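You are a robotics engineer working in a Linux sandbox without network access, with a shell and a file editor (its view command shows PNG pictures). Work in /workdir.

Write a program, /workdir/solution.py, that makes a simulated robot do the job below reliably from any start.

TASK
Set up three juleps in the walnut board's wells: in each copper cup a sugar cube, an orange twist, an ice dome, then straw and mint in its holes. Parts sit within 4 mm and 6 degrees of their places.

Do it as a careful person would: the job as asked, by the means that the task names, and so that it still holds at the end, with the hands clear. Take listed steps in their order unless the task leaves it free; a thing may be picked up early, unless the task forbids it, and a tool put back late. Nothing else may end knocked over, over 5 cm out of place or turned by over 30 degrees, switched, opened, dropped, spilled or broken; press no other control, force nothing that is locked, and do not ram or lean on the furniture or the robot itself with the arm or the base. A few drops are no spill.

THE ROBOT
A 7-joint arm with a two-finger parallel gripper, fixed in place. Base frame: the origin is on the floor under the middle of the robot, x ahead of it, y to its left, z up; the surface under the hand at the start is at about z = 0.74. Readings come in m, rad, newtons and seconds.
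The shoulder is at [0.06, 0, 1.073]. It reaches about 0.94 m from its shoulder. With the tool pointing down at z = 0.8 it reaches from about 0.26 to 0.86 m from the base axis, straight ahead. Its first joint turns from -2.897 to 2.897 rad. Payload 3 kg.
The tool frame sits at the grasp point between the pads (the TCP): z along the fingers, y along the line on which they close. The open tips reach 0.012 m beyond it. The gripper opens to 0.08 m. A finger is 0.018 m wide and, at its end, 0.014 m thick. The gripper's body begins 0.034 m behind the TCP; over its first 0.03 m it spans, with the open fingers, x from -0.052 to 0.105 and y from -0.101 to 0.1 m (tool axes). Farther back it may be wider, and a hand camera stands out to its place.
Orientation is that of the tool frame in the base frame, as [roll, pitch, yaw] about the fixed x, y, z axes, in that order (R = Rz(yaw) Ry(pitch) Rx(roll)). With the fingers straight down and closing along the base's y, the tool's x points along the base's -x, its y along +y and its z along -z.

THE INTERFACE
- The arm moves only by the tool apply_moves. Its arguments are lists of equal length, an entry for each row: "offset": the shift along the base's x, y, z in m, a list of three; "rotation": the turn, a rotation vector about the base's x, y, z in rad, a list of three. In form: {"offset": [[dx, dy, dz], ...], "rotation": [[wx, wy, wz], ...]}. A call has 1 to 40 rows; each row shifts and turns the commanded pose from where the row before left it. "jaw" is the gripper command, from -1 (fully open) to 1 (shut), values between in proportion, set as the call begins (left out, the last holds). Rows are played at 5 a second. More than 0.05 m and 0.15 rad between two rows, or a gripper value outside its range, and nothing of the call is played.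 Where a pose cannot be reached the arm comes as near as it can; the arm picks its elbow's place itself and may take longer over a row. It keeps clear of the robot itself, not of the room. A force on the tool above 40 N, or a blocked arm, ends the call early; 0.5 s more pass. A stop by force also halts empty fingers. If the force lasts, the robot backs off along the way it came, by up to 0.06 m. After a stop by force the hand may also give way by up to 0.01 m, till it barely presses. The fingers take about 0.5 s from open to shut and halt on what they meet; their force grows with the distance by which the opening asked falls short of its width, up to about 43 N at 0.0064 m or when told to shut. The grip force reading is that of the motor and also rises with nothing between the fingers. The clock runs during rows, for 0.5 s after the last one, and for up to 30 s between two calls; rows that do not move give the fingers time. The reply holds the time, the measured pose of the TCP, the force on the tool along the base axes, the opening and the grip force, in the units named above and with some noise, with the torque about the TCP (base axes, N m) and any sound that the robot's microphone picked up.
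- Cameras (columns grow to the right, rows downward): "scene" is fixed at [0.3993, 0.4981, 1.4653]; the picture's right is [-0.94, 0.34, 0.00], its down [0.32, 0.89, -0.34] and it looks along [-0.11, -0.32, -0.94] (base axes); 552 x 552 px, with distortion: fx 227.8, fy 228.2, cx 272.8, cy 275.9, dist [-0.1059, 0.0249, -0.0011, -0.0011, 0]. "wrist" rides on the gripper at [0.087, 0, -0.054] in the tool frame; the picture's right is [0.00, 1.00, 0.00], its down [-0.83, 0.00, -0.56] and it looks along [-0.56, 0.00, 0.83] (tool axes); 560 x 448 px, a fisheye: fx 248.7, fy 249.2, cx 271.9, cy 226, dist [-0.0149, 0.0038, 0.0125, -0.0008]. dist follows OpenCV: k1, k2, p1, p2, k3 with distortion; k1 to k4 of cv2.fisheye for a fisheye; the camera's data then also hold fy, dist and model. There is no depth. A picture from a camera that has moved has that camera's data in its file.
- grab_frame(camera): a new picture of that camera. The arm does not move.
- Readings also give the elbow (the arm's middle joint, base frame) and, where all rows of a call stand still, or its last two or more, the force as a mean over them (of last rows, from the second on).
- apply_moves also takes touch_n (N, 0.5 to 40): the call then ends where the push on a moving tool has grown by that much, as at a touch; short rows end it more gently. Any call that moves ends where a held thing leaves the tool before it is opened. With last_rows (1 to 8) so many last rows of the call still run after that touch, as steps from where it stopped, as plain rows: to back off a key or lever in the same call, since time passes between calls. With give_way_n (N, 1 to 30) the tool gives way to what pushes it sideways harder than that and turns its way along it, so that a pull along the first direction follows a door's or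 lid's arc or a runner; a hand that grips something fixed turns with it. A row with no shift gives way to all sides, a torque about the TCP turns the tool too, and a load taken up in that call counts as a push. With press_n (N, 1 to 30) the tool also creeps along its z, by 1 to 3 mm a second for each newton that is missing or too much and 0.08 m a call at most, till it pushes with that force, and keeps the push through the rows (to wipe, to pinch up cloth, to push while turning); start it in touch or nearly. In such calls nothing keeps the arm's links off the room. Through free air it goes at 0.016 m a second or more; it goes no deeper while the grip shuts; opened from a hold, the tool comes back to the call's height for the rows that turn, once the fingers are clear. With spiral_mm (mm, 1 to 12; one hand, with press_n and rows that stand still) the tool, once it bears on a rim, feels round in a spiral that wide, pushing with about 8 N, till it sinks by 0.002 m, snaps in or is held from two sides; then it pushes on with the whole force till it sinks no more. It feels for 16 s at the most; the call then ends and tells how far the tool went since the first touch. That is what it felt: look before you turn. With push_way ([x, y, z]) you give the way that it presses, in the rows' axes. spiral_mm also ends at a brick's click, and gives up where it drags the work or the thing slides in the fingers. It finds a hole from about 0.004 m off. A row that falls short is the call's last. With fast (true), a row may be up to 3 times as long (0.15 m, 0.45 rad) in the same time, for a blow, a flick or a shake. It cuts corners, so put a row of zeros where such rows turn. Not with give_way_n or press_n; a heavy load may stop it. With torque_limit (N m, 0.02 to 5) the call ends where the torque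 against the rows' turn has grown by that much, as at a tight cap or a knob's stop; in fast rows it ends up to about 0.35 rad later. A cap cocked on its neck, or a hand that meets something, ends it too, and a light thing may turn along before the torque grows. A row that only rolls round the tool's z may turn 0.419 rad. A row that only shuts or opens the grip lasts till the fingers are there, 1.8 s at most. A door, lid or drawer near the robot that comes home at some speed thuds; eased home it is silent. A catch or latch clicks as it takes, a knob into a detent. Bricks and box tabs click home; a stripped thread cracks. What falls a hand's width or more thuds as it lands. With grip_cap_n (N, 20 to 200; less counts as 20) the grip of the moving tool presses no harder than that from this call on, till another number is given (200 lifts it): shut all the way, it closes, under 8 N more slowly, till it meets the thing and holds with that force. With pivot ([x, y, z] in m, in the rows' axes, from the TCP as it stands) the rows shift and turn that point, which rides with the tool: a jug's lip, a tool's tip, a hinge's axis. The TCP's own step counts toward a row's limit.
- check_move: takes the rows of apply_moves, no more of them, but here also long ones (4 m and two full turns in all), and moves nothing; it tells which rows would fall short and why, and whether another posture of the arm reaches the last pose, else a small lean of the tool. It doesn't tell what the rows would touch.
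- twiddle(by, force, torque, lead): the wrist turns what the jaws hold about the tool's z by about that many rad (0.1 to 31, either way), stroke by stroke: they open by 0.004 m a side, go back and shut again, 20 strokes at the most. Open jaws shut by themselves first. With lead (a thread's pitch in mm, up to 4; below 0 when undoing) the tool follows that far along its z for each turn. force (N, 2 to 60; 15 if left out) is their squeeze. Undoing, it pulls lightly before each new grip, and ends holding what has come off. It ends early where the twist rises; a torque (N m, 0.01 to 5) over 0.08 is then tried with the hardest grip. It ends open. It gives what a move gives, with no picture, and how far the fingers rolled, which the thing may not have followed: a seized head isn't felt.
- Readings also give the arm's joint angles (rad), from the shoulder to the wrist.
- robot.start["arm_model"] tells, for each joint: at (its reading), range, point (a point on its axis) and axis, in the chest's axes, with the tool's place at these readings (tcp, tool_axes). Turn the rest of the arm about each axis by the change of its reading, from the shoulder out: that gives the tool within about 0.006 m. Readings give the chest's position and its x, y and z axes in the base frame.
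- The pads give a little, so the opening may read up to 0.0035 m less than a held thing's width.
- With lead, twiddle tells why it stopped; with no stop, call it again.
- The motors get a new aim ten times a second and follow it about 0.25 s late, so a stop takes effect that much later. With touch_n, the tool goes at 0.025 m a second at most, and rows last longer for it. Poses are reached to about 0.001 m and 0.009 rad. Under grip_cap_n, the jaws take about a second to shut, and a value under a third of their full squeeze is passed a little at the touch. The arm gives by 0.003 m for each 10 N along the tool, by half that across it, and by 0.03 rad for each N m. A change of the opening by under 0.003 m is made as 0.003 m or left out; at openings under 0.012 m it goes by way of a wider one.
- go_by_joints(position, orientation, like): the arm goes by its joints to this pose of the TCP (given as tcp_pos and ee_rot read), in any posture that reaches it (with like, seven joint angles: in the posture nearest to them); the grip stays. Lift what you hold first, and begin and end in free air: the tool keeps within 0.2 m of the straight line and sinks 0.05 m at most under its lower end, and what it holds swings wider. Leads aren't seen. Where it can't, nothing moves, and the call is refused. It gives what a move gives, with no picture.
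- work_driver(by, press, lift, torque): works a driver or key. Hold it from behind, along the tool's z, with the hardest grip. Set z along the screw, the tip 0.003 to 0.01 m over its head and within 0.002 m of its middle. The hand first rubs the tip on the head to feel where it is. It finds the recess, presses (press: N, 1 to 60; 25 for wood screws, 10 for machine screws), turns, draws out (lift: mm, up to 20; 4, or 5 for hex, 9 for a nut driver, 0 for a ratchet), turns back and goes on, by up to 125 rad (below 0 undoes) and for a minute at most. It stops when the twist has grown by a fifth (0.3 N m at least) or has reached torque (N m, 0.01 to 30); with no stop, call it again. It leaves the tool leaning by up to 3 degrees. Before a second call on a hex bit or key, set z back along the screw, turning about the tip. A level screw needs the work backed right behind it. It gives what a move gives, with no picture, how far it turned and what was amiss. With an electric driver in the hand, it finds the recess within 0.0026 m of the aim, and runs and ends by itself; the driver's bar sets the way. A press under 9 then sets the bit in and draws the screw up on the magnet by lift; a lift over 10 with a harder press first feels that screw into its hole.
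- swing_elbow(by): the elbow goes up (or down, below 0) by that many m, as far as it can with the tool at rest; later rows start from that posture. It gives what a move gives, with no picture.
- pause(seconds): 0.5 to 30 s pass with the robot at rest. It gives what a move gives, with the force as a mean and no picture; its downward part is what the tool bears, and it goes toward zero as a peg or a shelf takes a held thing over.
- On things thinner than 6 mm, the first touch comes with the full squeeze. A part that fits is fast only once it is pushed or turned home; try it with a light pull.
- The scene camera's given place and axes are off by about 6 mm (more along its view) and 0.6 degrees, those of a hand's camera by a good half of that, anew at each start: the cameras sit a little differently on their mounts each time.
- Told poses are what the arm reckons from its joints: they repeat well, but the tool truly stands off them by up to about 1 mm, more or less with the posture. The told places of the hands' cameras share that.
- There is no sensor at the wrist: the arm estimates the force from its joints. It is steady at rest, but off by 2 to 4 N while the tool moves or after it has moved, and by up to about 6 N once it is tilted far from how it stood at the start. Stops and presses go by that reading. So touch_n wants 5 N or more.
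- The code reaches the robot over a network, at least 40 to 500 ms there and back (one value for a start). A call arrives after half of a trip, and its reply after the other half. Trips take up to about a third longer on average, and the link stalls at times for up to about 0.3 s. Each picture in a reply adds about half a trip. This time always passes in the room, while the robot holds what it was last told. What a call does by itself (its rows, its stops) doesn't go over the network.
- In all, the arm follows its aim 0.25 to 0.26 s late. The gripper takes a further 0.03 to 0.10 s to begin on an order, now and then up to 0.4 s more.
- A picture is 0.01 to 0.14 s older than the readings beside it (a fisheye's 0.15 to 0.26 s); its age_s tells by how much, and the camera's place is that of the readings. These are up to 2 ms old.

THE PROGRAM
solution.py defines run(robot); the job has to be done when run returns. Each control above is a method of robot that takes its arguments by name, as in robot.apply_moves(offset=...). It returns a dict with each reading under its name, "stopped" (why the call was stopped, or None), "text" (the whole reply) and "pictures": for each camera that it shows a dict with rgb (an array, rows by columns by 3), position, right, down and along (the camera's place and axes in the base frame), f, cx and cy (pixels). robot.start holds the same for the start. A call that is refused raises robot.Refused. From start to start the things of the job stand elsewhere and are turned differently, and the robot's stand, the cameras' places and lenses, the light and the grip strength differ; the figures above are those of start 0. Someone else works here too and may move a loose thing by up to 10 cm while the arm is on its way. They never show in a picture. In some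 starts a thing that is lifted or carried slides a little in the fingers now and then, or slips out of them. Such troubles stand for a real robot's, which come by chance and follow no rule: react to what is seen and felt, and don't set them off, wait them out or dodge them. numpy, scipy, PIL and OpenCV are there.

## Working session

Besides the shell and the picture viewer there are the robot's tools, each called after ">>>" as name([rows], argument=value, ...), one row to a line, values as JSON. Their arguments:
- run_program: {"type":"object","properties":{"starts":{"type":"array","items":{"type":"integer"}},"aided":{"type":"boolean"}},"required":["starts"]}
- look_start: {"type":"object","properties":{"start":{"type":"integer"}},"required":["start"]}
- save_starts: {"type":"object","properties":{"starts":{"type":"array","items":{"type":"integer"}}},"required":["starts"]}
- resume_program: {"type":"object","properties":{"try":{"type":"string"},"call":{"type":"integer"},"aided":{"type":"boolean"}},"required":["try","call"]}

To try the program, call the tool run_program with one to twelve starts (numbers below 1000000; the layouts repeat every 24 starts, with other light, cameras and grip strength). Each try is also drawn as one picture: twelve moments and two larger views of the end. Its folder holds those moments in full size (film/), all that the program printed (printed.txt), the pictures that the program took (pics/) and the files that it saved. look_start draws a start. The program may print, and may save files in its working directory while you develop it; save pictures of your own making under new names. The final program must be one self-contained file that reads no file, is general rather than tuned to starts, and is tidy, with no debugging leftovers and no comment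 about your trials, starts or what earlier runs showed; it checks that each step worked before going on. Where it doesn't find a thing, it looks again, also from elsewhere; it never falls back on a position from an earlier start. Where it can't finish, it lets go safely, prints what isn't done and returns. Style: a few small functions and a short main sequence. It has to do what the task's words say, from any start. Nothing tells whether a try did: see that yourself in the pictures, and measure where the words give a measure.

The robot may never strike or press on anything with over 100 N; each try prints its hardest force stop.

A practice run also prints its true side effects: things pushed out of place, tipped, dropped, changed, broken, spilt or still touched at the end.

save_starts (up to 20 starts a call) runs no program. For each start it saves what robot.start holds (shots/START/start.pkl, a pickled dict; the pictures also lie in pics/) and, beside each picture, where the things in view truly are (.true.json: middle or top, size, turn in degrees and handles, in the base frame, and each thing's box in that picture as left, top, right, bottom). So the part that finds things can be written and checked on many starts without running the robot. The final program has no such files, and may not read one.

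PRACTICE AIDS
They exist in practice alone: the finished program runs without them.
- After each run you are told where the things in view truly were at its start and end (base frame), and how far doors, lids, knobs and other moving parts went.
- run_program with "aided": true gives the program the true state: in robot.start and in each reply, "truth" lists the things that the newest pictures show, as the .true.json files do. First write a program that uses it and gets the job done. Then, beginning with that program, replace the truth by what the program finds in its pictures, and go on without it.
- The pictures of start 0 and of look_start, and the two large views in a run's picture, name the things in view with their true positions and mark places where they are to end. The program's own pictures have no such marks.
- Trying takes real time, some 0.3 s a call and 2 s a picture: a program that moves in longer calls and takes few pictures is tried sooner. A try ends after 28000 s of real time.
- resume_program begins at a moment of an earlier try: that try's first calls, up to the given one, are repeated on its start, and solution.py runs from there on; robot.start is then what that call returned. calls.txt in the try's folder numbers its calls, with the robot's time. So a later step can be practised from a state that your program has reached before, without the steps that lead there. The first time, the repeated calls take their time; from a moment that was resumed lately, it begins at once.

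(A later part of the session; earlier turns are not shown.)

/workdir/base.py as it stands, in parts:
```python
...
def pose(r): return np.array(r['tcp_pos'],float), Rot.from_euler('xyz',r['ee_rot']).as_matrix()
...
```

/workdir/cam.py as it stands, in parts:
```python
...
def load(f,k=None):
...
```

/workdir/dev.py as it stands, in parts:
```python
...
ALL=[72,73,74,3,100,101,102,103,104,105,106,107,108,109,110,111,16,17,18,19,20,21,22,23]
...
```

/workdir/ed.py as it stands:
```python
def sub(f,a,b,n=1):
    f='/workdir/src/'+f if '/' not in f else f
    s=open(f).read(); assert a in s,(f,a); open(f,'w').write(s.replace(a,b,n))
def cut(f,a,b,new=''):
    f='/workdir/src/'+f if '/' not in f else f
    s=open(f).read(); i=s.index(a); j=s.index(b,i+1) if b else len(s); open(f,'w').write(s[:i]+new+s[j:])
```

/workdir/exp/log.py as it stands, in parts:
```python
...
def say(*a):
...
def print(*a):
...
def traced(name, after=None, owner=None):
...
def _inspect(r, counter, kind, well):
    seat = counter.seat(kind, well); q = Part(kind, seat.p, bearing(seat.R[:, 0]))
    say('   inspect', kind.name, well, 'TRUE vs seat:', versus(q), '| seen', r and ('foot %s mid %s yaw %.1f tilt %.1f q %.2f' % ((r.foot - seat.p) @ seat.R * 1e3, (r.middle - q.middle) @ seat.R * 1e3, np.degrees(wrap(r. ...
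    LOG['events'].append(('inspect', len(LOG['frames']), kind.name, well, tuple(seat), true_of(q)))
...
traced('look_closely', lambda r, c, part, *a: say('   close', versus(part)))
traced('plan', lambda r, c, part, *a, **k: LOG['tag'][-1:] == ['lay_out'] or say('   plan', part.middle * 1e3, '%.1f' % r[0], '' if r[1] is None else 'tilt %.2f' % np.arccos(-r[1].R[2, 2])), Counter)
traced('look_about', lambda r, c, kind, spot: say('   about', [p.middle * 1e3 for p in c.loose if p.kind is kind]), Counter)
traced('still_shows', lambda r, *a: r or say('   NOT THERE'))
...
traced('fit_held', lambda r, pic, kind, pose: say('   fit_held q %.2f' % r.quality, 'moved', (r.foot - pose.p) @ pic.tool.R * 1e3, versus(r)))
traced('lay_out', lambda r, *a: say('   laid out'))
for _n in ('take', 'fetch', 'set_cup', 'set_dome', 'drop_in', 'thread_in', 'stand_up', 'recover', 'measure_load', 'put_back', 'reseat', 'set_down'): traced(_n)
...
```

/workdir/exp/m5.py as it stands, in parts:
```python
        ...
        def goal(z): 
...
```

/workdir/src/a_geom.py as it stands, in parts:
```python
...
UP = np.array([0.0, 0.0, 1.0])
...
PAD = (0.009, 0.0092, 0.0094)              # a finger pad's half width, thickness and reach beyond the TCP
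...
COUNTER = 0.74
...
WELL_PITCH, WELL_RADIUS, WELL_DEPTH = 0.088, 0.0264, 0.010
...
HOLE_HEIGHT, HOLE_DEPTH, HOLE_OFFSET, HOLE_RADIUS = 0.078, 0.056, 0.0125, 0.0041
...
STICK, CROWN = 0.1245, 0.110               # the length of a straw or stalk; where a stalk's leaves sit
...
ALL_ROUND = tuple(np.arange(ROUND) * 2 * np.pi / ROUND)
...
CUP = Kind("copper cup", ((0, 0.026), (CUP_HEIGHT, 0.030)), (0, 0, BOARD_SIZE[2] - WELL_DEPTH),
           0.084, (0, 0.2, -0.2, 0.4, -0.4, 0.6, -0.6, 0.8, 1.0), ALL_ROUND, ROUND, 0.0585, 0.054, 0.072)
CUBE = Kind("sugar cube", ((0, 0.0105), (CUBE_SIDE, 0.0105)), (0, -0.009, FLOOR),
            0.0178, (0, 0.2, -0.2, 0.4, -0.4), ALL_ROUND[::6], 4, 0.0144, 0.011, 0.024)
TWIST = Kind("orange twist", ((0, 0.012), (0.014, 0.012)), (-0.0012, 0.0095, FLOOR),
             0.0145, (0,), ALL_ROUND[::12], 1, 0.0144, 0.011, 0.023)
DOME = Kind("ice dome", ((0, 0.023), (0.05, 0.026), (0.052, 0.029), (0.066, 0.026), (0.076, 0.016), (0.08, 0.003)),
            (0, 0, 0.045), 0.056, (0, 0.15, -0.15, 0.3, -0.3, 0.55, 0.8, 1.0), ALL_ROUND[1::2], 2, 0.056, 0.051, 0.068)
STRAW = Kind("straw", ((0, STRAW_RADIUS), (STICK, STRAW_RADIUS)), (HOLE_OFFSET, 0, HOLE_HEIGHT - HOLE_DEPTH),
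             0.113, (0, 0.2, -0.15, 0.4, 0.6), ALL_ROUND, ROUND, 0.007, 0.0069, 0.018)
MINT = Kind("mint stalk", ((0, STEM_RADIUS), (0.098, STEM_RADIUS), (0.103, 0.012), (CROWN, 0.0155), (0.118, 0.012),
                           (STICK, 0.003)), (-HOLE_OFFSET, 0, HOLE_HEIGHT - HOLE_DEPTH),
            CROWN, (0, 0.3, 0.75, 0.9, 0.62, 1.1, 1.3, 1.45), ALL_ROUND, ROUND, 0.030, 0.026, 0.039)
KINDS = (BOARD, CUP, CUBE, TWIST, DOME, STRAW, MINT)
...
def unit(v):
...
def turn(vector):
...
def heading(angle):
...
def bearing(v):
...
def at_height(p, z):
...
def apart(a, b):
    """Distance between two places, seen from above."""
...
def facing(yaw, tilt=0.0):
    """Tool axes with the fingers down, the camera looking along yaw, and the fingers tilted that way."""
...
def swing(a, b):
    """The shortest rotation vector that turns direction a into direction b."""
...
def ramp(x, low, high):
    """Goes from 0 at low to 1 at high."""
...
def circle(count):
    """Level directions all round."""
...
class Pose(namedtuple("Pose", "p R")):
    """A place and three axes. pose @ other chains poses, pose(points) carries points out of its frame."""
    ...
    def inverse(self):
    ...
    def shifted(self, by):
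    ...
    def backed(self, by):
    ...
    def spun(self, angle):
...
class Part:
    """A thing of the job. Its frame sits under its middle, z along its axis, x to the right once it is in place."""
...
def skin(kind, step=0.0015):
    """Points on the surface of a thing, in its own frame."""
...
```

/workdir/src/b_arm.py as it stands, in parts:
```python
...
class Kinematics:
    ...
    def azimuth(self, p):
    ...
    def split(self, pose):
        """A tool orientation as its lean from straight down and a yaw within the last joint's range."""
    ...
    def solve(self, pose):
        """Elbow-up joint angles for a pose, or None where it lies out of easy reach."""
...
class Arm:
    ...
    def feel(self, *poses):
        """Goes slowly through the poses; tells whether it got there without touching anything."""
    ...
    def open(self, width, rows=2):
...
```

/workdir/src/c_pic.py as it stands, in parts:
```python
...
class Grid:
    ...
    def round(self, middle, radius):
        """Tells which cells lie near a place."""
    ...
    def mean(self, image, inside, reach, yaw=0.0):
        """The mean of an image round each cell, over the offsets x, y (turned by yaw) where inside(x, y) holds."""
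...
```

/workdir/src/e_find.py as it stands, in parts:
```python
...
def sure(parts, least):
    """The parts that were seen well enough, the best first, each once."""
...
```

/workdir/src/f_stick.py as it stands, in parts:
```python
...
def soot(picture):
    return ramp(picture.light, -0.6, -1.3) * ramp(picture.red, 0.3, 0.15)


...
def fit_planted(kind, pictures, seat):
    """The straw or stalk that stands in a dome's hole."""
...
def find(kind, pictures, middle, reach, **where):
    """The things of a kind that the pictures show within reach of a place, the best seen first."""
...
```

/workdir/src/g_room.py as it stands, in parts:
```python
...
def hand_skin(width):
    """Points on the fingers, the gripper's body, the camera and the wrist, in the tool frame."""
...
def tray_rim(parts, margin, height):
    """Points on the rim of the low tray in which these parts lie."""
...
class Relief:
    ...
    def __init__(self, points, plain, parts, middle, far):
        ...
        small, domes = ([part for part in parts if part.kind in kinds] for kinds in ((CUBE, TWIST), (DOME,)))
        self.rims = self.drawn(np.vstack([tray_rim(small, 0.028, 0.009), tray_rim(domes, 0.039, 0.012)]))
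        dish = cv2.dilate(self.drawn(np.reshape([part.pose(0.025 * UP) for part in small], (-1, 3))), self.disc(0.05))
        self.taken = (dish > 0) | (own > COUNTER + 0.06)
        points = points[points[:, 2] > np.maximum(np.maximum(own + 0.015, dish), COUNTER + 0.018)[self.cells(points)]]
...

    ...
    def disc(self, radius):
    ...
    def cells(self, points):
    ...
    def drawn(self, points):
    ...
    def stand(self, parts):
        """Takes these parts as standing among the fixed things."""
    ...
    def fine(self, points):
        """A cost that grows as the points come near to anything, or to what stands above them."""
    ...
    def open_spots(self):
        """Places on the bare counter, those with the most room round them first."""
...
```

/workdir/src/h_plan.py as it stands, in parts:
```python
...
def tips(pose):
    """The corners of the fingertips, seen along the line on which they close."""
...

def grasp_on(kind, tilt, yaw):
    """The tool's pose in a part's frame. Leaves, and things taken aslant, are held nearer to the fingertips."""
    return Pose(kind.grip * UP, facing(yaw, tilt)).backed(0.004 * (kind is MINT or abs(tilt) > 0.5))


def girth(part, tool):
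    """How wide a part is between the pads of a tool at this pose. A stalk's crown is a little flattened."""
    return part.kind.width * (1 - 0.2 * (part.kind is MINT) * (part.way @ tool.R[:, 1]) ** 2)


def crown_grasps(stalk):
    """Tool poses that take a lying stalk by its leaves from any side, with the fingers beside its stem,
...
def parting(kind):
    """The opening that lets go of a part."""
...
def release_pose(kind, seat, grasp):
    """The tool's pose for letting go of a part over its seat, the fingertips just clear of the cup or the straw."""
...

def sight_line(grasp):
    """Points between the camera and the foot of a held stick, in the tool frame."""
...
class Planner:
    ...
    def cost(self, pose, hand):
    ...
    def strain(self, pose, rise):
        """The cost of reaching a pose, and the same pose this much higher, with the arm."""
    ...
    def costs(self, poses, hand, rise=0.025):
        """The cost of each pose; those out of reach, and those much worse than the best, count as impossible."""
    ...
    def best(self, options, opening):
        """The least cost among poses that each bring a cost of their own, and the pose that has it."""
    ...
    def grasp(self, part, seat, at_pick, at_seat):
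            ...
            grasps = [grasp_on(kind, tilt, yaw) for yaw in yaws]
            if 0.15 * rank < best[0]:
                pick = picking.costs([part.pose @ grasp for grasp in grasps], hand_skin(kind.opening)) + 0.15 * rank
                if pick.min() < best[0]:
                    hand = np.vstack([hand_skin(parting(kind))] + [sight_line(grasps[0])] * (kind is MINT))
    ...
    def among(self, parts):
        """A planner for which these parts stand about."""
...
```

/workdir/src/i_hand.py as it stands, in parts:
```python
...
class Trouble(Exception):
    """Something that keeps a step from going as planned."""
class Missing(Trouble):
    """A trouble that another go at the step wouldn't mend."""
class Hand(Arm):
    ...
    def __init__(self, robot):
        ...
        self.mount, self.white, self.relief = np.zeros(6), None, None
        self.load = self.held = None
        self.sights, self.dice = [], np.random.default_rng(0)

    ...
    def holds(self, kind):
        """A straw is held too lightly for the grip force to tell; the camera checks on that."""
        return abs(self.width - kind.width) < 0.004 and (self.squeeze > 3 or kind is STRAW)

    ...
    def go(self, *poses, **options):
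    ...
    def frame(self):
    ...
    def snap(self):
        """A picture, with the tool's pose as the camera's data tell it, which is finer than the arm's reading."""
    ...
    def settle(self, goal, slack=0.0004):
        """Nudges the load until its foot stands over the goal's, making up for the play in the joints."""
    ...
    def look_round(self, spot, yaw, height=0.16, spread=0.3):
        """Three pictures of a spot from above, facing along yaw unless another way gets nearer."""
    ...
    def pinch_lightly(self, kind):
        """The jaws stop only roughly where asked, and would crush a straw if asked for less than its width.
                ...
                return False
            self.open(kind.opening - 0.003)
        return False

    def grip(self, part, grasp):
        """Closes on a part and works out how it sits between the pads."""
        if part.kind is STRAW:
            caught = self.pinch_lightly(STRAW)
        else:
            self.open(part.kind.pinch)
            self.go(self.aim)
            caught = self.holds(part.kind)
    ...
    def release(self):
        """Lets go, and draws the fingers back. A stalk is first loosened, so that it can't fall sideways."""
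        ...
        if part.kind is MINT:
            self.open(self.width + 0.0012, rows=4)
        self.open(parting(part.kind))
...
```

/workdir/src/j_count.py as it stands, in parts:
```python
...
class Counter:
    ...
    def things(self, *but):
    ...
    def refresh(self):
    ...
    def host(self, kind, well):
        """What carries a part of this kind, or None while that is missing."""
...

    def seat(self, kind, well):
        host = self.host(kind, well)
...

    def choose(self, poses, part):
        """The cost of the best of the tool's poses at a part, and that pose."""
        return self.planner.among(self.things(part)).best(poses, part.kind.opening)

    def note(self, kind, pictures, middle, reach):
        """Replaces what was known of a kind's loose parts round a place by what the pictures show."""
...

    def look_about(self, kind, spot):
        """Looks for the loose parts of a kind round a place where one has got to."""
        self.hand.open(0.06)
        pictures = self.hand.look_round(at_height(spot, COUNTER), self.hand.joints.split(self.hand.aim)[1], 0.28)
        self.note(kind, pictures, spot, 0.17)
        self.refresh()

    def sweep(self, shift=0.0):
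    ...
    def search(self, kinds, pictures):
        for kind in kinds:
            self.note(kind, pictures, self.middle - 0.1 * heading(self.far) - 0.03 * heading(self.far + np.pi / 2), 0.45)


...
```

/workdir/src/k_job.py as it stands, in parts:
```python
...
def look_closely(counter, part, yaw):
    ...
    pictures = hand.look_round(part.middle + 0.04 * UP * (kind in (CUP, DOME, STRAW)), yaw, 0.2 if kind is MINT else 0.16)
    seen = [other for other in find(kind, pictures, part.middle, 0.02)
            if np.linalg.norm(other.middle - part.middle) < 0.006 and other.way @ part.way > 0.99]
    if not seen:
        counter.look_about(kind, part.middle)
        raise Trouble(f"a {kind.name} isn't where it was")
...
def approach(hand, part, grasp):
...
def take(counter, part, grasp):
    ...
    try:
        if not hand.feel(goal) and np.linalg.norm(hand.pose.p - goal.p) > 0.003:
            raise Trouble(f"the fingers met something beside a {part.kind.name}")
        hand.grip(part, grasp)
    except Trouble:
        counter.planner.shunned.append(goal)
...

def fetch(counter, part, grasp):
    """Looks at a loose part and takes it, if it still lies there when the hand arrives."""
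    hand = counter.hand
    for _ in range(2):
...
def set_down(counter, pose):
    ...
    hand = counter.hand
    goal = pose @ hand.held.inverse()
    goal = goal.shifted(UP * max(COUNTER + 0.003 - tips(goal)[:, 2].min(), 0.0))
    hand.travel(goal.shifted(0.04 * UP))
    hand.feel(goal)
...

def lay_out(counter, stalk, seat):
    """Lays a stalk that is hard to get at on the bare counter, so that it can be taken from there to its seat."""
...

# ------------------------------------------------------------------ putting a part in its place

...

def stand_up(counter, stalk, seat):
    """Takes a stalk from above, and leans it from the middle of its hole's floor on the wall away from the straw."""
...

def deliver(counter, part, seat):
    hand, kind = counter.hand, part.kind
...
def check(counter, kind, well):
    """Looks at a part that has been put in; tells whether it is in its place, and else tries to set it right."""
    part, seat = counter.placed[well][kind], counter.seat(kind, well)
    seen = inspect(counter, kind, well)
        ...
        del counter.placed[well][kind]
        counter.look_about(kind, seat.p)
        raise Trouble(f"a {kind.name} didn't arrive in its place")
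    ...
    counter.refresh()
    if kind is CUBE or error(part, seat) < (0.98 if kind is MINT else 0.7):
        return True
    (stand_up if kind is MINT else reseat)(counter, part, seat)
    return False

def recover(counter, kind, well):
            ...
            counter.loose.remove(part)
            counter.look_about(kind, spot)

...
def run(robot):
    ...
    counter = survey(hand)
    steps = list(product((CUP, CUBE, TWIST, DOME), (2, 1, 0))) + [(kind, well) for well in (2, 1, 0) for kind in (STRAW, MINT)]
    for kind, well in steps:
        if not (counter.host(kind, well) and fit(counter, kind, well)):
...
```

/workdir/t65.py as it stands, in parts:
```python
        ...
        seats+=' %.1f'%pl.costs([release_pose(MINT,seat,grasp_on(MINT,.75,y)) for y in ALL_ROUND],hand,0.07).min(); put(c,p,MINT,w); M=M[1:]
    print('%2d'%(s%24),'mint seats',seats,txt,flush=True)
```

```bash
cd /workdir; cat > t67.py <<'E'
from t60 import *
for s,w in [(s,0 if s%24==8 else 2) for s in ALL if s%24 in (8,23)]:
    c=setup(s)
    for v in (2,1,0): put(c,[p for p in c.loose if p.kind is CUP][0],CUP,v)
    pl=c.planner.among(c.things(c.host(TWIST,w))); hand=hand_skin(0.02); seat=c.seat(TWIST,w)
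    for y in (0,np.pi):
        g=release_pose(TWIST,seat,grasp_on(TWIST,0,y)); q=c.hand.joints.solve(g)
        print(s%24,'r %.2f'%apart(g.p,c.hand.joints.shoulder),'yaw-az %.2f'%(c.hand.joints.split(g)[1]-c.hand.joints.azimuth(g.p)),pl.cost(g,hand),pl.strain(g,.025),q)
    for p in [p for p in c.loose if p.kind is TWIST]:
        pl=c.planner.among(c.things(p))
        print([('%.2f'%(c.hand.joints.split(g)[1]-c.hand.joints.azimuth(g.p)),'%.1f'%pl.cost(g,hand),pl.strain(g,.025)) for g in [p.pose@grasp_on(TWIST,0,y) for y in (0,np.pi)]])
E
python3 t67.py
```

```text
8 r 0.28 yaw-az -0.34 0.0 inf None
8 r 0.28 yaw-az 2.80 0.0 inf None
[('-1.43', '3.3', np.float64(0.0)), ('1.71', '3.3', np.float64(0.0))]
[('-1.31', '3.0', np.float64(0.0)), ('1.83', '3.0', np.float64(0.0))]
[('-1.23', '3.3', np.float64(0.0)), ('1.91', '3.3', np.float64(0.0))]
23 r 0.28 yaw-az 3.05 0.0 inf None
23 r 0.28 yaw-az -0.09 0.0 inf None
[('-1.33', '3.0', np.float64(0.0)), ('1.81', '3.0', np.float64(0.0))]
[('-1.46', '3.0', np.float64(0.0)), ('1.68', '3.0', np.float64(0.0))]
[('-1.44', '3.3', np.float64(0.0)), ('1.70', '3.3', np.float64(0.0))]
```

```bash
cd /workdir; cat > t67.py <<'E'
from t60 import *
c=setup(104); J=c.hand.joints
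for s,w in ((104,0),(23,2)):
    c=setup(s); J=c.hand.joints
    for v in (2,1,0): put(c,[p for p in c.loose if p.kind is CUP][0],CUP,v)
    seat=c.seat(TWIST,w); g=release_pose(TWIST,seat,grasp_on(TWIST,0,0)); print(s,apart(g.p,J.shoulder),g.p,J.shoulder)
    for z in (0.80,0.86,0.9,0.95,1.0):
        print(' z',z,[ (r,np.round(q[[1,3,5]],2)) for r in np.arange(0.2,0.35,0.005) for q in [J.solve(Pose(at_height(J.shoulder,z)+r*heading(0.8),facing(0.8)))] if q is not None][0])
E
python3 t67.py; grep -l "" runs/*start104/log.txt runs/*start8/log.txt runs/*start80/log.txt runs/*start23/log.txt 2>/dev/null; grep -n -E "FIT|PRINT|SHORT" runs/043_start104/log.txt | head -40
```

```text
104 0.28465638533351095 [0.34 0.04 0.86] [0.06 0.   1.07]
 z 0.8 (np.float64(0.3150000000000001), array([0.08, 2.97, 0.1 ]))
 z 0.86 (np.float64(0.3200000000000001), array([-0.19,  2.98,  0.35]))
 z 0.9 (np.float64(0.3200000000000001), array([-0.35,  2.97,  0.52]))
 z 0.95 (np.float64(0.3050000000000001), array([-0.58,  2.98,  0.75]))
 z 1.0 (np.float64(0.2800000000000001), array([-0.82,  2.97,  0.99]))
23 0.28437526047796147 [0.34 0.03 0.86] [0.06 0.   1.07]
 z 0.8 (np.float64(0.3150000000000001), array([0.08, 2.97, 0.09]))
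 z 0.86 (np.float64(0.3200000000000001), array([-0.19,  2.98,  0.35]))
 z 0.9 (np.float64(0.3200000000000001), array([-0.35,  2.97,  0.52]))
 z 0.95 (np.float64(0.3050000000000001), array([-0.58,  2.98,  0.75]))
 z 1.0 (np.float64(0.2800000000000001), array([-0.82,  2.97,  0.99]))
runs/043_start104/log.txt
runs/042_start8/log.txt
runs/046_start23/log.txt
2:  76  100.2 FIT copper cup 2
14: 113  170.8 FIT copper cup 1
26: 148  214.0 FIT copper cup 0
32: 175  251.8 PRINT a copper cup isn't where it was
48: 223  320.4 PRINT a copper cup caught on a rim
65: 284  418.0 FIT sugar cube 2
77: 358  514.7 FIT sugar cube 1
87: 400  574.2 FIT sugar cube 0
89: 400  574.2 PRINT a sugar cube is out of reach
90: 400  574.2 PRINT not done: the sugar cube of julep 1
91: 400  574.2 FIT orange twist 2
100: 433  624.0 FIT orange twist 1
108: 468  676.1 FIT orange twist 0
110: 468  676.1 PRINT a orange twist is out of reach
111: 468  676.1 PRINT not done: the orange twist of julep 1
112: 468  676.1 FIT ice dome 2
123: 514  736.9 FIT ice dome 1
133: 552  786.7 FIT ice dome 0
141: 585  835.4 FIT straw 2
161: 637  918.2 FIT mint stalk 2
168: 653  943.4 PRINT the fingers met something beside a mint stalk
197: 772 1137.1 FIT straw 1
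228: 845 1256.0 FIT mint stalk 1
235: 864 1298.2 PRINT the fingers met something beside a mint stalk
241: 882 1339.3 PRINT the fingers met something beside a mint stalk
356:1409 2221.4 PRINT not done: the mint stalk of julep 2
357:1409 2221.4 FIT straw 0
369:1474 2333.4 FIT mint stalk 0
371:1474 2333.4 PRINT a mint stalk is out of reach
373:1474 2333.4 PRINT a mint stalk is out of reach
375:1474 2333.4 PRINT a mint stalk is out of reach
377:1474 2333.4 PRINT a mint stalk is out of reach
379:1474 2333.4 PRINT a mint stalk is out of reach
381:1474 2333.4 PRINT a mint stalk is out of reach
383:1474 2333.4 PRINT a mint stalk is out of reach
385:1474 2333.4 PRINT a mint stalk is out of reach
387:1474 2333.4 PRINT a mint stalk is out of reach
389:1474 2333.4 PRINT a mint stalk is out of reach
391:1474 2333.4 PRINT a mint stalk is out of reach
393:1474 2333.4 PRINT a mint stalk is out of reach
```

```bash
cd /workdir; python3 - <<'E'
from ed import *
sub('a_geom.py','0.0178, (0, 0.2, -0.2, 0.4, -0.4), ALL_ROUND[::6]','0.0178, (0, 0.2, -0.2, 0.3, -0.3), ALL_ROUND[::6]')
sub('a_geom.py','0.0145, (0,), ALL_ROUND[::12]','0.0145, (0, 0.2, -0.2, 0.3, -0.3), ALL_ROUND[::12]')
cut('h_plan.py','def grasp_on','def girth','''def grasp_on(kind, tilt, yaw):
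    """The tool's pose in a part's frame. Leaves, and things taken aslant, are held nearer to the fingertips."""
    if kind in (CUBE, TWIST):
        return Pose((kind.grip - PAD[2] + 0.004 * abs(tilt)) * UP, facing(yaw, tilt)).backed(PAD[2])
    return Pose(kind.grip * UP, facing(yaw, tilt)).backed(0.004 * (kind is MINT or abs(tilt) > 0.5))


''')
sub('h_plan.py','''            if 0.15 * rank < best[0]:
                pick = picking.costs([part.pose @ grasp for grasp in grasps], hand_skin(kind.opening)) + 0.15 * rank
''','''            slant = 0.15 * rank + 1.5 * (kind in (CUBE, TWIST) and rank > 0)
            if slant < best[0]:
                pick = picking.costs([part.pose @ grasp for grasp in grasps], hand_skin(kind.opening)) + slant
''')
# girth in the hand
sub('i_hand.py','''        self.load = self.held = None
''','''        self.load = self.held = self.span = None
''')
sub('i_hand.py','''        return abs(self.width - kind.width) < 0.004 and''','''        return abs(self.width - self.span) < 0.004 and''')
sub('i_hand.py','''        if part.kind is STRAW:
            caught = self.pinch_lightly(STRAW)
        else:
            self.open(part.kind.pinch)
''','''        self.span = girth(part, self.pose)
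        if part.kind is STRAW:
            caught = self.pinch_lightly(STRAW)
        else:
            self.open(part.kind.pinch + self.span - part.kind.width)
''')
sub('i_hand.py','''            self.open(kind.opening - 0.003)
''','''            self.open(self.dice.uniform(0.013, kind.opening))
''')
sub('i_hand.py','self.open(self.width + 0.0012, rows=4)','self.open(self.width + 0.003, rows=4)')
sub('j_count.py','''    def choose(self, poses, part):
        """The cost of the best of the tool's poses at a part, and that pose."""
        return self.planner.among(self.things(part)).best(poses, part.kind.opening)
''','''    def choose(self, options, part):
        """The cost of the best of the tool's poses at a part, and the grasp that it makes."""
        cost, pose = self.planner.among(self.things(part)).best(options, part.kind.opening)
        return cost, pose and part.pose.inverse() @ pose
''')
E
time (python3 t65.py 0 > o0 & python3 t65.py 1 > o1; wait); sort -n o0 o1 | sed 's/| twist 3.[03] -twist:[0-9.]* *//; s/mint seats//' | grep '|'
```

```text
 0   0.5 0.4 0.6  | cube 4.5 -twist:0.2 -straw:2.3 
 6   0.3 0.3 0.3  | twist 3.1
 8   0.3 0.6 0.6  | cube 6.5 -twist:2.9 -straw:4.1 | twist 5.0
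11   0.3 0.5 0.5  | twist 3.1 -mL:0.7
12   0.6 0.5 0.5  | twist 7.8
17   0.6 0.5 0.3  | twist 3.3 -twist:1.3
18   0.5 0.5 0.3  | twist 3.1
19   0.3 0.3 0.3  | twist 3.4 -twist:0.2 | twist inf -mL:0.3
22   0.3 0.5 0.6  | cube 3.1 -twist:0.0 | cube 4.9 -mS:1.0 -twist:2.2 | twist 6.9 -mS:3.0 | twist inf -mS:0.7
23   0.3 0.3 0.3  | cube 4.1 -cube:2.4 -twist:2.0 sugar cube- | twist 4.9 -twist:3.9
real	2m39.510s
user	4m59.951s
sys	0m4.373s
```

```bash
cd /workdir; python3 - <<'E'
from ed import *
sub('k_job.py','''    seen = [other for other in find(kind, pictures, part.middle, 0.02)
            if np.linalg.norm(other.middle - part.middle) < 0.006 and other.way @ part.way > 0.99]
''','''    if kind in (STRAW, MINT) and part.way[2] > 0.9:
        seen = sure([fit_planted(kind, pictures, part.pose(HOLE_DEPTH * UP) - HOLE_DEPTH * UP)], 0.6)
    else:
        seen = find(kind, pictures, part.middle, 0.02)
    seen = [other for other in seen if np.linalg.norm(other.middle - part.middle) < 0.006 and other.way @ part.way > 0.99]
''')
sub('f_stick.py','ramp(picture.light, -0.6, -1.3) * ramp','ramp(picture.light, -0.5, -1.15) * ramp')
sub('k_job.py','''        if not hand.feel(goal) and np.linalg.norm(hand.pose.p - goal.p) > 0.003:
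            raise Trouble(f"the fingers met something beside a {part.kind.name}")
        hand.grip(part, grasp)
''','''        if not hand.feel(goal):
            if np.linalg.norm(hand.pose.p - goal.p) > (0.007 if part.kind is MINT else 0.003):
                raise Trouble(f"the fingers met something beside a {part.kind.name}")
            hand.go(hand.aim.backed(0.001))
        hand.grip(part, grasp)
''')
cut('k_job.py','def lay_out','# ------------------------------------------------------------------ putting','''def laying_place(counter, stalk, grasp):
    """A pose on the bare counter in which a stalk that is held so can be left, and then be taken from beyond its leaves."""
    planner, best = counter.planner.among(counter.things(stalk)), (np.inf, None)
    for spot, yaw in product(planner.relief.open_spots()[:16], ALL_ROUND[::2]):
        if best[0] > 0.5:
            laid = Part(MINT, spot + 0.003 * UP - 0.07 * heading(yaw), yaw, unit(heading(yaw) + 0.12 * UP)).pose
            rolled = min((laid.spun(angle) for angle in ALL_ROUND), key=lambda pose: (pose @ grasp).R[2, 2])
            cost = 3 * planner.relief.fine(laid(skin(MINT, 0.004)) + 0.005 * UP)
            for pose in (laid @ grasp_on(MINT, 0.75, 0.0), rolled @ grasp):
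                cost += planner.best([(pose, 0.0)], MINT.opening)[0] if cost < best[0] else 0.0
            best = min(best, (cost, rolled), key=lambda option: option[0])
    if best[0] == np.inf:
        raise Missing("there is no room to lay a mint stalk out")
    return best[1]


def lay_out(counter, stalk, grasp):
    """Lays a stalk that is in the way, or hard to get at, on the bare counter."""
    hand, place = counter.hand, laying_place(counter, stalk, grasp)
    fetch(counter, stalk, grasp)
    set_down(counter, place)
    counter.note(MINT, hand.look_round(stalk.middle, hand.joints.split(hand.aim)[1], 0.22), stalk.middle, 0.06)
    counter.refresh()


def make_room(counter, kind, seat, host, cost):
    """Lays out a stalk if that makes it easier to bring a part of this kind; tells whether it did."""
    parts = [part for part in counter.loose if part.kind is kind]
    stalks = [stalk for stalk in counter.loose if stalk.kind is MINT
              and (kind is MINT or any(counter.plan(part, seat, host, stalk)[0] < cost - 1.5 for part in parts
                                       if apart(part.middle, stalk.middle) < 0.2))]
    options = [(*counter.choose(crown_grasps(stalk), stalk), stalk) for stalk in stalks]
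    risk, grasp, stalk = min(options, key=lambda option: option[0], default=(np.inf, None, None))
    if risk < cost - 1:
        lay_out(counter, stalk, grasp)
    return risk < cost - 1


def uncover(counter):
    """Takes away the stalks that lie across the dish, and looks for what they have hidden."""
    for stalk in [part for part in counter.loose if part.kind is MINT and part.way[2] < 0.9]:
        stem = stalk.pose(np.outer(np.linspace(0, STICK, 20), UP))
        under = stem[counter.hand.relief.dish[counter.hand.relief.cells(stem)] > 0]
        grasp = counter.choose(crown_grasps(stalk), stalk)[1] if len(under) else None
        if grasp:
            lay_out(counter, stalk, grasp)
            counter.look_about((CUBE, TWIST), under.mean(0))


''')
cut('k_job.py','def stand_up','def deliver','''def stand_up(counter, stalk, seat, place):
    """Takes a stalk from above and leans it, from the middle of its hole's floor, on the wall nearest to its place."""
    hand, crown = counter.hand, stalk.pose(CROWN * UP)
    options = [(Pose(crown - aside * seat.R[:, 0], seat.R @ turn(lean) @ facing(side + yaw)).backed(0.004),
                abs(yaw) + 100 * aside + 4 * np.linalg.norm(lean))
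               for side, yaw, aside, lean in product((0.0, np.pi), (0.0, 0.25, -0.25, 0.5, -0.5), (0.0, 0.003, 0.006),
                                                     np.vstack([np.zeros(3), 0.15 * circle(4), 0.3 * circle(4)]))]
    grasp = counter.choose(options, stalk)[1]
    if not grasp:
        raise Missing("there is no room to stand a mint stalk up")
    approach(hand, stalk, grasp)
    take(counter, stalk, grasp)
    stalk.pose = seat.spun(stalk.yaw - bearing(seat.R[:, 0]))
    thread_in(hand, stalk.pose)
    wall = max(circle(4)[1:] @ seat.R.T, key=lambda way: way @ (place.p - seat.p - 0.0005 * seat.R[:, 0]))
    leaning = Pose(seat.p - 0.0004 * wall, turn(swing(UP, 0.003 * wall + HOLE_DEPTH * UP)) @ stalk.pose.R)
    hand.feel((stalk.pose @ hand.held.inverse()).shifted(0.003 * UP))
    hand.go((leaning @ hand.held.inverse()).shifted(0.003 * UP), stride=0.004)
    hand.settle(leaning)
    hand.go(hand.aim.shifted(UP * (seat.p[2] - 0.0003 - (hand.pose @ hand.held).p[2])))
    hand.snap()
    hand.release()


''')
cut('k_job.py','''    seat = counter.seat(kind, well)
    if not any(''','''    fetch(counter, part, grasp)
    deliver(counter, part, seat.spun(spin))
    counter.loose''','''    seat, host = counter.seat(kind, well), counter.host(kind, well)
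    if kind in (CUBE, TWIST):
        uncover(counter)
    if not any(part.kind is kind for part in counter.loose):
        counter.search([kind], counter.sweep(-0.03))
    plans = [(*counter.plan(part, seat, host), part) for part in counter.loose if part.kind is kind]
    if not plans:
        raise Missing(f"no {kind.name} can be found")
    cost, grasp, spin, part = min(plans, key=lambda option: option[0])
    if cost > 3.5 and make_room(counter, kind, seat, host, cost):
        return
    if cost == np.inf:
        raise Missing(f"a {kind.name} is out of reach")
''')
sub('k_job.py','''    if kind is CUBE or error(part, seat) < (0.98 if kind is MINT else 0.7):
        return True
    (stand_up if kind is MINT else reseat)(counter, part, seat)
    return False''','''    if kind is CUBE or max(error(part, seat), error(part, place)) < {MINT: 0.93, STRAW: 0.9}.get(kind, 0.7):
        return True
    if kind is MINT:
        stand_up(counter, part, seat, place)
    else:
        reseat(counter, part, seat)
    return False''')
sub('k_job.py','part, seat = counter.placed[well][kind], counter.seat(kind, well)','part, seat, place = counter.placed[well][kind], counter.seat(kind, well), counter.place(kind, well)')
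sub('k_job.py','''    steps = list(product((CUP, CUBE, TWIST, DOME), (2, 1, 0))) + [(kind, well) for well in (2, 1, 0) for kind in (STRAW, MINT)]
    for kind, well in steps:''','''    for kind, well in product(KINDS[1:], (2, 1, 0)):''')
sub('k_job.py','counter.look_about(kind, part.middle)','counter.look_about([kind], part.middle)')
sub('k_job.py','counter.look_about(kind, seat.p)','counter.look_about([kind], seat.p)')
sub('k_job.py','counter.look_about(kind, spot)','counter.look_about([kind], spot)')
cut('j_count.py','    def seat(self','    def choose','''    def place(self, kind, well):
        """Where a part belongs on the board."""
        stack = {CUP, kind, DOME} if kind in (STRAW, MINT) else {CUP, kind}
        return self.board.pose @ Pose(np.sum([part.seat for part in stack], 0) + [(well - 1) * WELL_PITCH, 0, 0], np.eye(3))

    def seat(self, kind, well):
        """Where a part has to go, the way that what carries it has come to stand."""
        host, place = self.host(kind, well), self.place(kind, well)
        if host.kind is DOME:
            return Pose(host.pose(kind.seat), turn(host.yaw * UP))
        return place if kind is CUP else place.shifted(0.6 * at_height(host.foot - self.place(CUP, well).p, 0.0))

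    def plan(self, part, seat, host=None, *gone):
        """The cost of taking a part to a seat, the grasp, and the turn of the seat that goes with it."""
        open_host = host if part.kind in (CUBE, TWIST, DOME) else None
        return self.planner.grasp(part, seat, self.things(part, *gone), self.things(part, open_host, *gone))

''')
sub('j_count.py','''    def look_about(self, kind, spot):
        """Looks for the loose parts of a kind round a place where one has got to."""''','''    def look_about(self, kinds, spot):
        """Looks for the loose parts of these kinds round a place."""''')
sub('j_count.py','''        self.note(kind, pictures, spot, 0.17)
''','''        for kind in kinds:
            self.note(kind, pictures, spot, 0.17)
''')
sub('g_room.py','''        self.taken = (dish > 0)''','''        self.dish = cv2.erode(dish, self.disc(0.02))
        self.taken = (dish > 0)''')
sub('exp/log.py',"lambda r, c, kind, spot: say('   about', [p.middle * 1e3 for p in c.loose if p.kind is kind])","lambda r, c, kinds, spot: say('   about', [p.middle * 1e3 for p in c.loose if p.kind in kinds])")
sub('exp/log.py',"LOG['tag'][-1:] == ['lay_out'] or say","len(a) > 2 or say")
sub('exp/log.py',"traced('lay_out',","traced('choose', lambda r, c, o, part: say('   choose', part.middle * 1e3, '%.1f' % r[0], r[1] and r[1].inverse()(CROWN * UP) * 1e3), Counter)\ntraced('lay_out',")
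sub('exp/log.py',"seat = counter.seat(kind, well); q = Part","seat = counter.place(kind, well); q = Part")
E
cat > t68.py <<'E'
from t60 import *
for s in ALL:
    c=setup(s); txt=''
    for stalk in [p for p in c.loose if p.kind is MINT and p.way[2]<0.9]:
        stem = stalk.pose(np.outer(np.linspace(0, STICK, 20), UP))
        n=(c.hand.relief.dish[c.hand.relief.cells(stem)] > 0).sum()
        if n: print(s%24,'across',n)
    if s%24 in (0,7,8,17,22,23):
        for kind in KINDS[1:6]:
            for w in (2,1,0):
                L=[p for p in c.loose if p.kind is kind]
                if L: put(c,L[0],kind,w)
        for p in [p for p in c.loose if p.kind is MINT]:
            t=time.time(); cost,g=c.choose(crown_grasps(p),p); t1=time.time(); pl=laying_place(c,p,g); q=Part(MINT,pl.p,bearing(pl.R[:,2]),pl.R[:,2]); old=p.pose; p.pose=q.pose
            print(s%24,'%.1f'%cost,'%.0fs %.0fs'%(t1-t,time.time()-t1),pl.p,'direct %.1f'%c.plan(p,c.seat(MINT,1))[0],flush=True); p.pose=old
E
python3 t68.py
```

```text
0 0.1 0s 0s [0.57 0.06 0.74] direct 0.9
0 0.5 1s 0s [0.57 0.18 0.74] direct 0.8
0 2.5 4s 0s [0.57 0.18 0.74] direct 0.8Traceback (most recent call last):
  File "/workdir/t68.py", line 14, in <module>
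    t=time.time(); cost,g=c.choose(crown_grasps(p),p); t1=time.time(); pl=laying_place(c,p,g); q=Part(MINT,pl.p,bearing(pl.R[:,2]),pl.R[:,2]); old=p.pose; p.pose=q.pose
                                                                          ~~~~~~~~~~~~^^^^^^^
  File "<string>", line 1700, in laying_place
dev.Missing: there is no room to lay a mint stalk out
```

```bash
cd /workdir; cat > t69.py <<'E'
from t60 import *
c=setup(103)
for kind in KINDS[1:6]:
    for w in (2,1,0):
        L=[p for p in c.loose if p.kind is kind]
        if L: put(c,L[0],kind,w)
p=[p for p in c.loose if p.kind is MINT][0]; cost,grasp=c.choose(crown_grasps(p),p); planner=c.planner.among(c.things(p))
for spot in planner.relief.open_spots()[:16]:
    out=[]
    for yaw in ALL_ROUND[::2]:
        laid = Part(MINT, spot + 0.003 * UP - 0.07 * heading(yaw), yaw, unit(heading(yaw) + 0.12 * UP)).pose
        rolled = min((laid.spun(angle) for angle in ALL_ROUND), key=lambda pose: (pose @ grasp).R[2, 2])
        out.append('%.0f/%.0f/%.0f'%(planner.relief.fine(laid(skin(MINT, 0.004)) + 0.005 * UP),*[planner.best([(pose, 0.0)], MINT.opening)[0] for pose in (laid @ grasp_on(MINT, 0.75, 0.0), rolled @ grasp)]))
    print(spot[:2],'r%.2f'%apart(spot,c.hand.joints.shoulder),*out)
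E
python3 t69.py
```

```text
[ 0.4 -0.2] r0.39 0/1/inf 0/1/inf 0/2/inf 0/0/inf 0/0/inf 0/inf/inf 0/inf/inf 0/0/inf 0/0/inf 0/0/inf 0/0/inf 0/1/inf
[0.36 0.32] r0.44 0/0/inf 0/0/inf 0/0/inf 0/0/inf 0/0/inf 0/0/inf 0/0/inf 0/inf/inf 0/inf/inf 0/inf/inf 0/inf/inf 0/0/inf
[0.38 0.37] r0.49 0/5/inf 0/inf/inf 0/1/inf 0/0/inf 0/0/inf 0/0/inf 0/0/inf 0/0/inf 0/inf/inf 0/inf/inf 0/0/inf 0/0/inf
[0.37 0.6 ] r0.68 0/4/inf 0/inf/inf 0/inf/inf 0/inf/inf 0/inf/inf 0/0/inf 0/0/inf 0/0/inf 0/inf/inf 0/0/inf 0/inf/inf 0/9/inf
[0.38 0.24] r0.39 0/inf/inf 0/0/inf 0/0/inf 0/0/inf 0/0/inf 0/0/inf 0/0/inf 0/inf/inf 0/inf/inf 0/inf/inf 0/inf/inf 0/inf/inf
[ 0.34 -0.31] r0.41 0/0/inf 0/0/inf 0/0/inf 0/0/inf 0/inf/inf 0/inf/inf 0/0/inf 0/0/inf 0/0/inf 0/0/inf 0/0/inf 0/0/inf
[0.59 0.33] r0.62 0/inf/inf 0/inf/inf 0/inf/inf 0/inf/inf 0/inf/inf 2/inf/inf 0/0/inf 0/inf/inf 0/inf/inf 0/inf/inf 0/2/inf 0/0/inf
[0.58 0.23] r0.57 0/0/inf 0/0/inf 0/0/inf 5/0/inf 0/0/inf 2/0/inf 2/inf/inf 0/inf/inf 0/inf/inf 0/inf/inf 0/inf/inf 0/inf/inf
[ 0.47 -0.41] r0.58 1/inf/inf 3/3/inf 0/inf/inf 0/1/inf 0/inf/inf 2/inf/inf 1/0/inf 5/0/inf 0/0/inf 0/2/inf 0/1/inf 0/inf/inf
[ 0.5  -0.35] r0.56 0/5/inf 0/10/inf 0/1/inf 0/0/inf 16/0/inf 0/inf/inf 0/inf/inf 0/0/inf 0/1/inf 1/inf/inf 14/inf/inf 4/inf/inf
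[0.77 0.23] r0.75 3/inf/inf 2/inf/inf 0/inf/inf 0/inf/inf 0/2/inf 16/2/inf 17/inf/inf 16/inf/inf 0/inf/inf 0/inf/inf 0/inf/inf 2/inf/inf
[0.77 0.32] r0.78 1/inf/inf 2/inf/inf 0/inf/inf 0/inf/inf 0/10/inf 15/2/inf 17/1/inf 15/inf/inf 0/inf/inf 0/inf/inf 0/inf/inf 1/inf/inf
[ 0.41 -0.41] r0.54 0/4/inf 0/2/inf 0/0/inf 0/0/inf 0/inf/inf 0/inf/inf 0/0/inf 0/0/inf 0/0/inf 0/0/inf 0/1/inf 0/1/inf
[0.77 0.15] r0.73 2/inf/inf 2/inf/inf 5/inf/inf 10/inf/inf 3/2/inf 17/inf/inf 17/inf/inf 17/inf/inf 0/inf/inf 0/inf/inf 0/inf/inf 2/inf/inf
[ 0.6  -0.43] r0.69 0/inf/inf 17/inf/inf 13/11/inf 0/4/inf 0/2/inf 0/1/inf 1/inf/inf 17/5/inf 17/inf/inf 3/inf/inf 0/inf/inf 1/inf/inf
[ 0.55 -0.43] r0.65 1/inf/inf 1/1/inf 17/9/inf 17/inf/inf 17/1/inf 13/inf/inf 0/inf/inf 13/inf/inf 17/inf/inf 17/inf/inf 17/inf/inf 17/inf/inf
```

```bash
cd /workdir; python3 - <<'E'
from ed import *
sub('k_job.py','(laid @ grasp_on(MINT, 0.75, 0.0), rolled @ grasp):','(laid @ grasp_on(MINT, 0.75, 0.0), rolled.shifted(0.006 * UP) @ grasp):')
sub('k_job.py','max(COUNTER + 0.003 - tips(goal)[:, 2].min(), 0.0))','max(COUNTER + 0.002 - goal(hand_skin(parting(hand.load.kind)))[:, 2].min(), 0.0))')
E
python3 t68.py
```

```text
0 0.1 0s 0s [0.57 0.06 0.74] direct 0.9
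0 0.5 1s 0s [0.57 0.18 0.74] direct 0.8
0 2.5 4s 0s [0.57 0.18 0.74] direct 0.8
7 0.1 0s 0s [ 0.4  -0.27  0.74] direct 0.8
7 0.4 0s 0s [ 0.4  -0.27  0.74] direct 0.8
7 1.0 1s 0s [ 0.4  -0.27  0.74] direct 0.8
8 0.1 0s 0s [ 0.41 -0.38  0.74] direct 1.0
8 0.5 1s 0s [ 0.41 -0.38  0.74] direct 1.1
8 0.6 1s 0s [ 0.41 -0.38  0.74] direct 1.1
17 0.1 0s 0s [ 0.33 -0.27  0.74] direct 1.2
17 4.0 4s 0s [ 0.33 -0.27  0.74] direct 1.2
17 2.1 3s 0s [ 0.33 -0.27  0.74] direct 1.2
19 across 6
22 0.1 0s 0s [ 0.33 -0.17  0.74] direct 1.1
22 1.2 2s 0s [ 0.34 -0.21  0.74] direct 1.2
22 0.3 0s 0s [ 0.44 -0.23  0.74] direct 1.0
23 0.3 0s 0s [ 0.32 -0.23  0.74] direct 0.9
23 1.2 2s 0s [ 0.32 -0.23  0.74] direct 0.9Traceback (most recent call last):
  File "/workdir/t68.py", line 14, in <module>
    t=time.time(); cost,g=c.choose(crown_grasps(p),p); t1=time.time(); pl=laying_place(c,p,g); q=Part(MINT,pl.p,bearing(pl.R[:,2]),pl.R[:,2]); old=p.pose; p.pose=q.pose
                                                                          ~~~~~~~~~~~~^^^^^^^
  File "<string>", line 1700, in laying_place
dev.Missing: there is no room to lay a mint stalk out
```

```bash
cd /workdir; python3 - <<'E'
from ed import *
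sub('k_job.py','(laid @ grasp_on(MINT, 0.75, 0.0), rolled.shifted(0.006 * UP) @ grasp):','(laid @ grasp_on(MINT, 0.75, 0.0), clear_of_counter(rolled @ grasp, MINT)):')
sub('k_job.py','''    goal = pose @ hand.held.inverse()
    goal = goal.shifted(UP * max(COUNTER + 0.002 - goal(hand_skin(parting(hand.load.kind)))[:, 2].min(), 0.0))
''','''    goal = clear_of_counter(pose @ hand.held.inverse(), hand.load.kind)
''')
sub('h_plan.py','def sight_line','''def clear_of_counter(pose, kind):
    """The tool's pose, raised if the hand would touch the counter as it lets go of a part there."""
    return pose.shifted(UP * max(COUNTER + 0.002 - pose(hand_skin(parting(kind)))[:, 2].min(), 0.0))


def sight_line''')
sub('g_room.py','''        self.dish = cv2.erode(dish, self.disc(0.02))
''','')
sub('g_room.py','''        self.rims = self.drawn(np.vstack([tray_rim(small, 0.028, 0.009), tray_rim(domes, 0.039, 0.012)]))
''','''        self.dish_rim = self.drawn(tray_rim(small, 0.028, 0.009))
        self.rims = np.maximum(self.dish_rim, self.drawn(tray_rim(domes, 0.039, 0.012)))
''')
sub('k_job.py','np.linspace(0, STICK, 20)','np.linspace(0, STICK, 60)')
sub('k_job.py','relief.dish[','relief.dish_rim[')
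sub('/workdir/t68.py','relief.dish[','relief.dish_rim[')
sub('/workdir/t68.py','STICK, 20','STICK, 60')
sub('/workdir/t68.py','(0,7,8,17,22,23)','(19,23)')
E
python3 t68.py; ./mk.sh exp/log.py
```

```text
19 across 4
19 0.1 0s 0s [ 0.38 -0.12  0.74] direct 0.8
19 2.1 3s 0s [ 0.38 -0.12  0.74] direct 0.8
19 0.8 1s 0s [ 0.38 -0.12  0.74] direct 0.8
23 across 3
23 0.3 0s 0s [ 0.32 -0.23  0.74] direct 0.9
23 1.2 1s 0s [ 0.32 -0.23  0.74] direct 0.9
23 0.1 0s 0s [ 0.32 -0.23  0.74] direct 0.9
```

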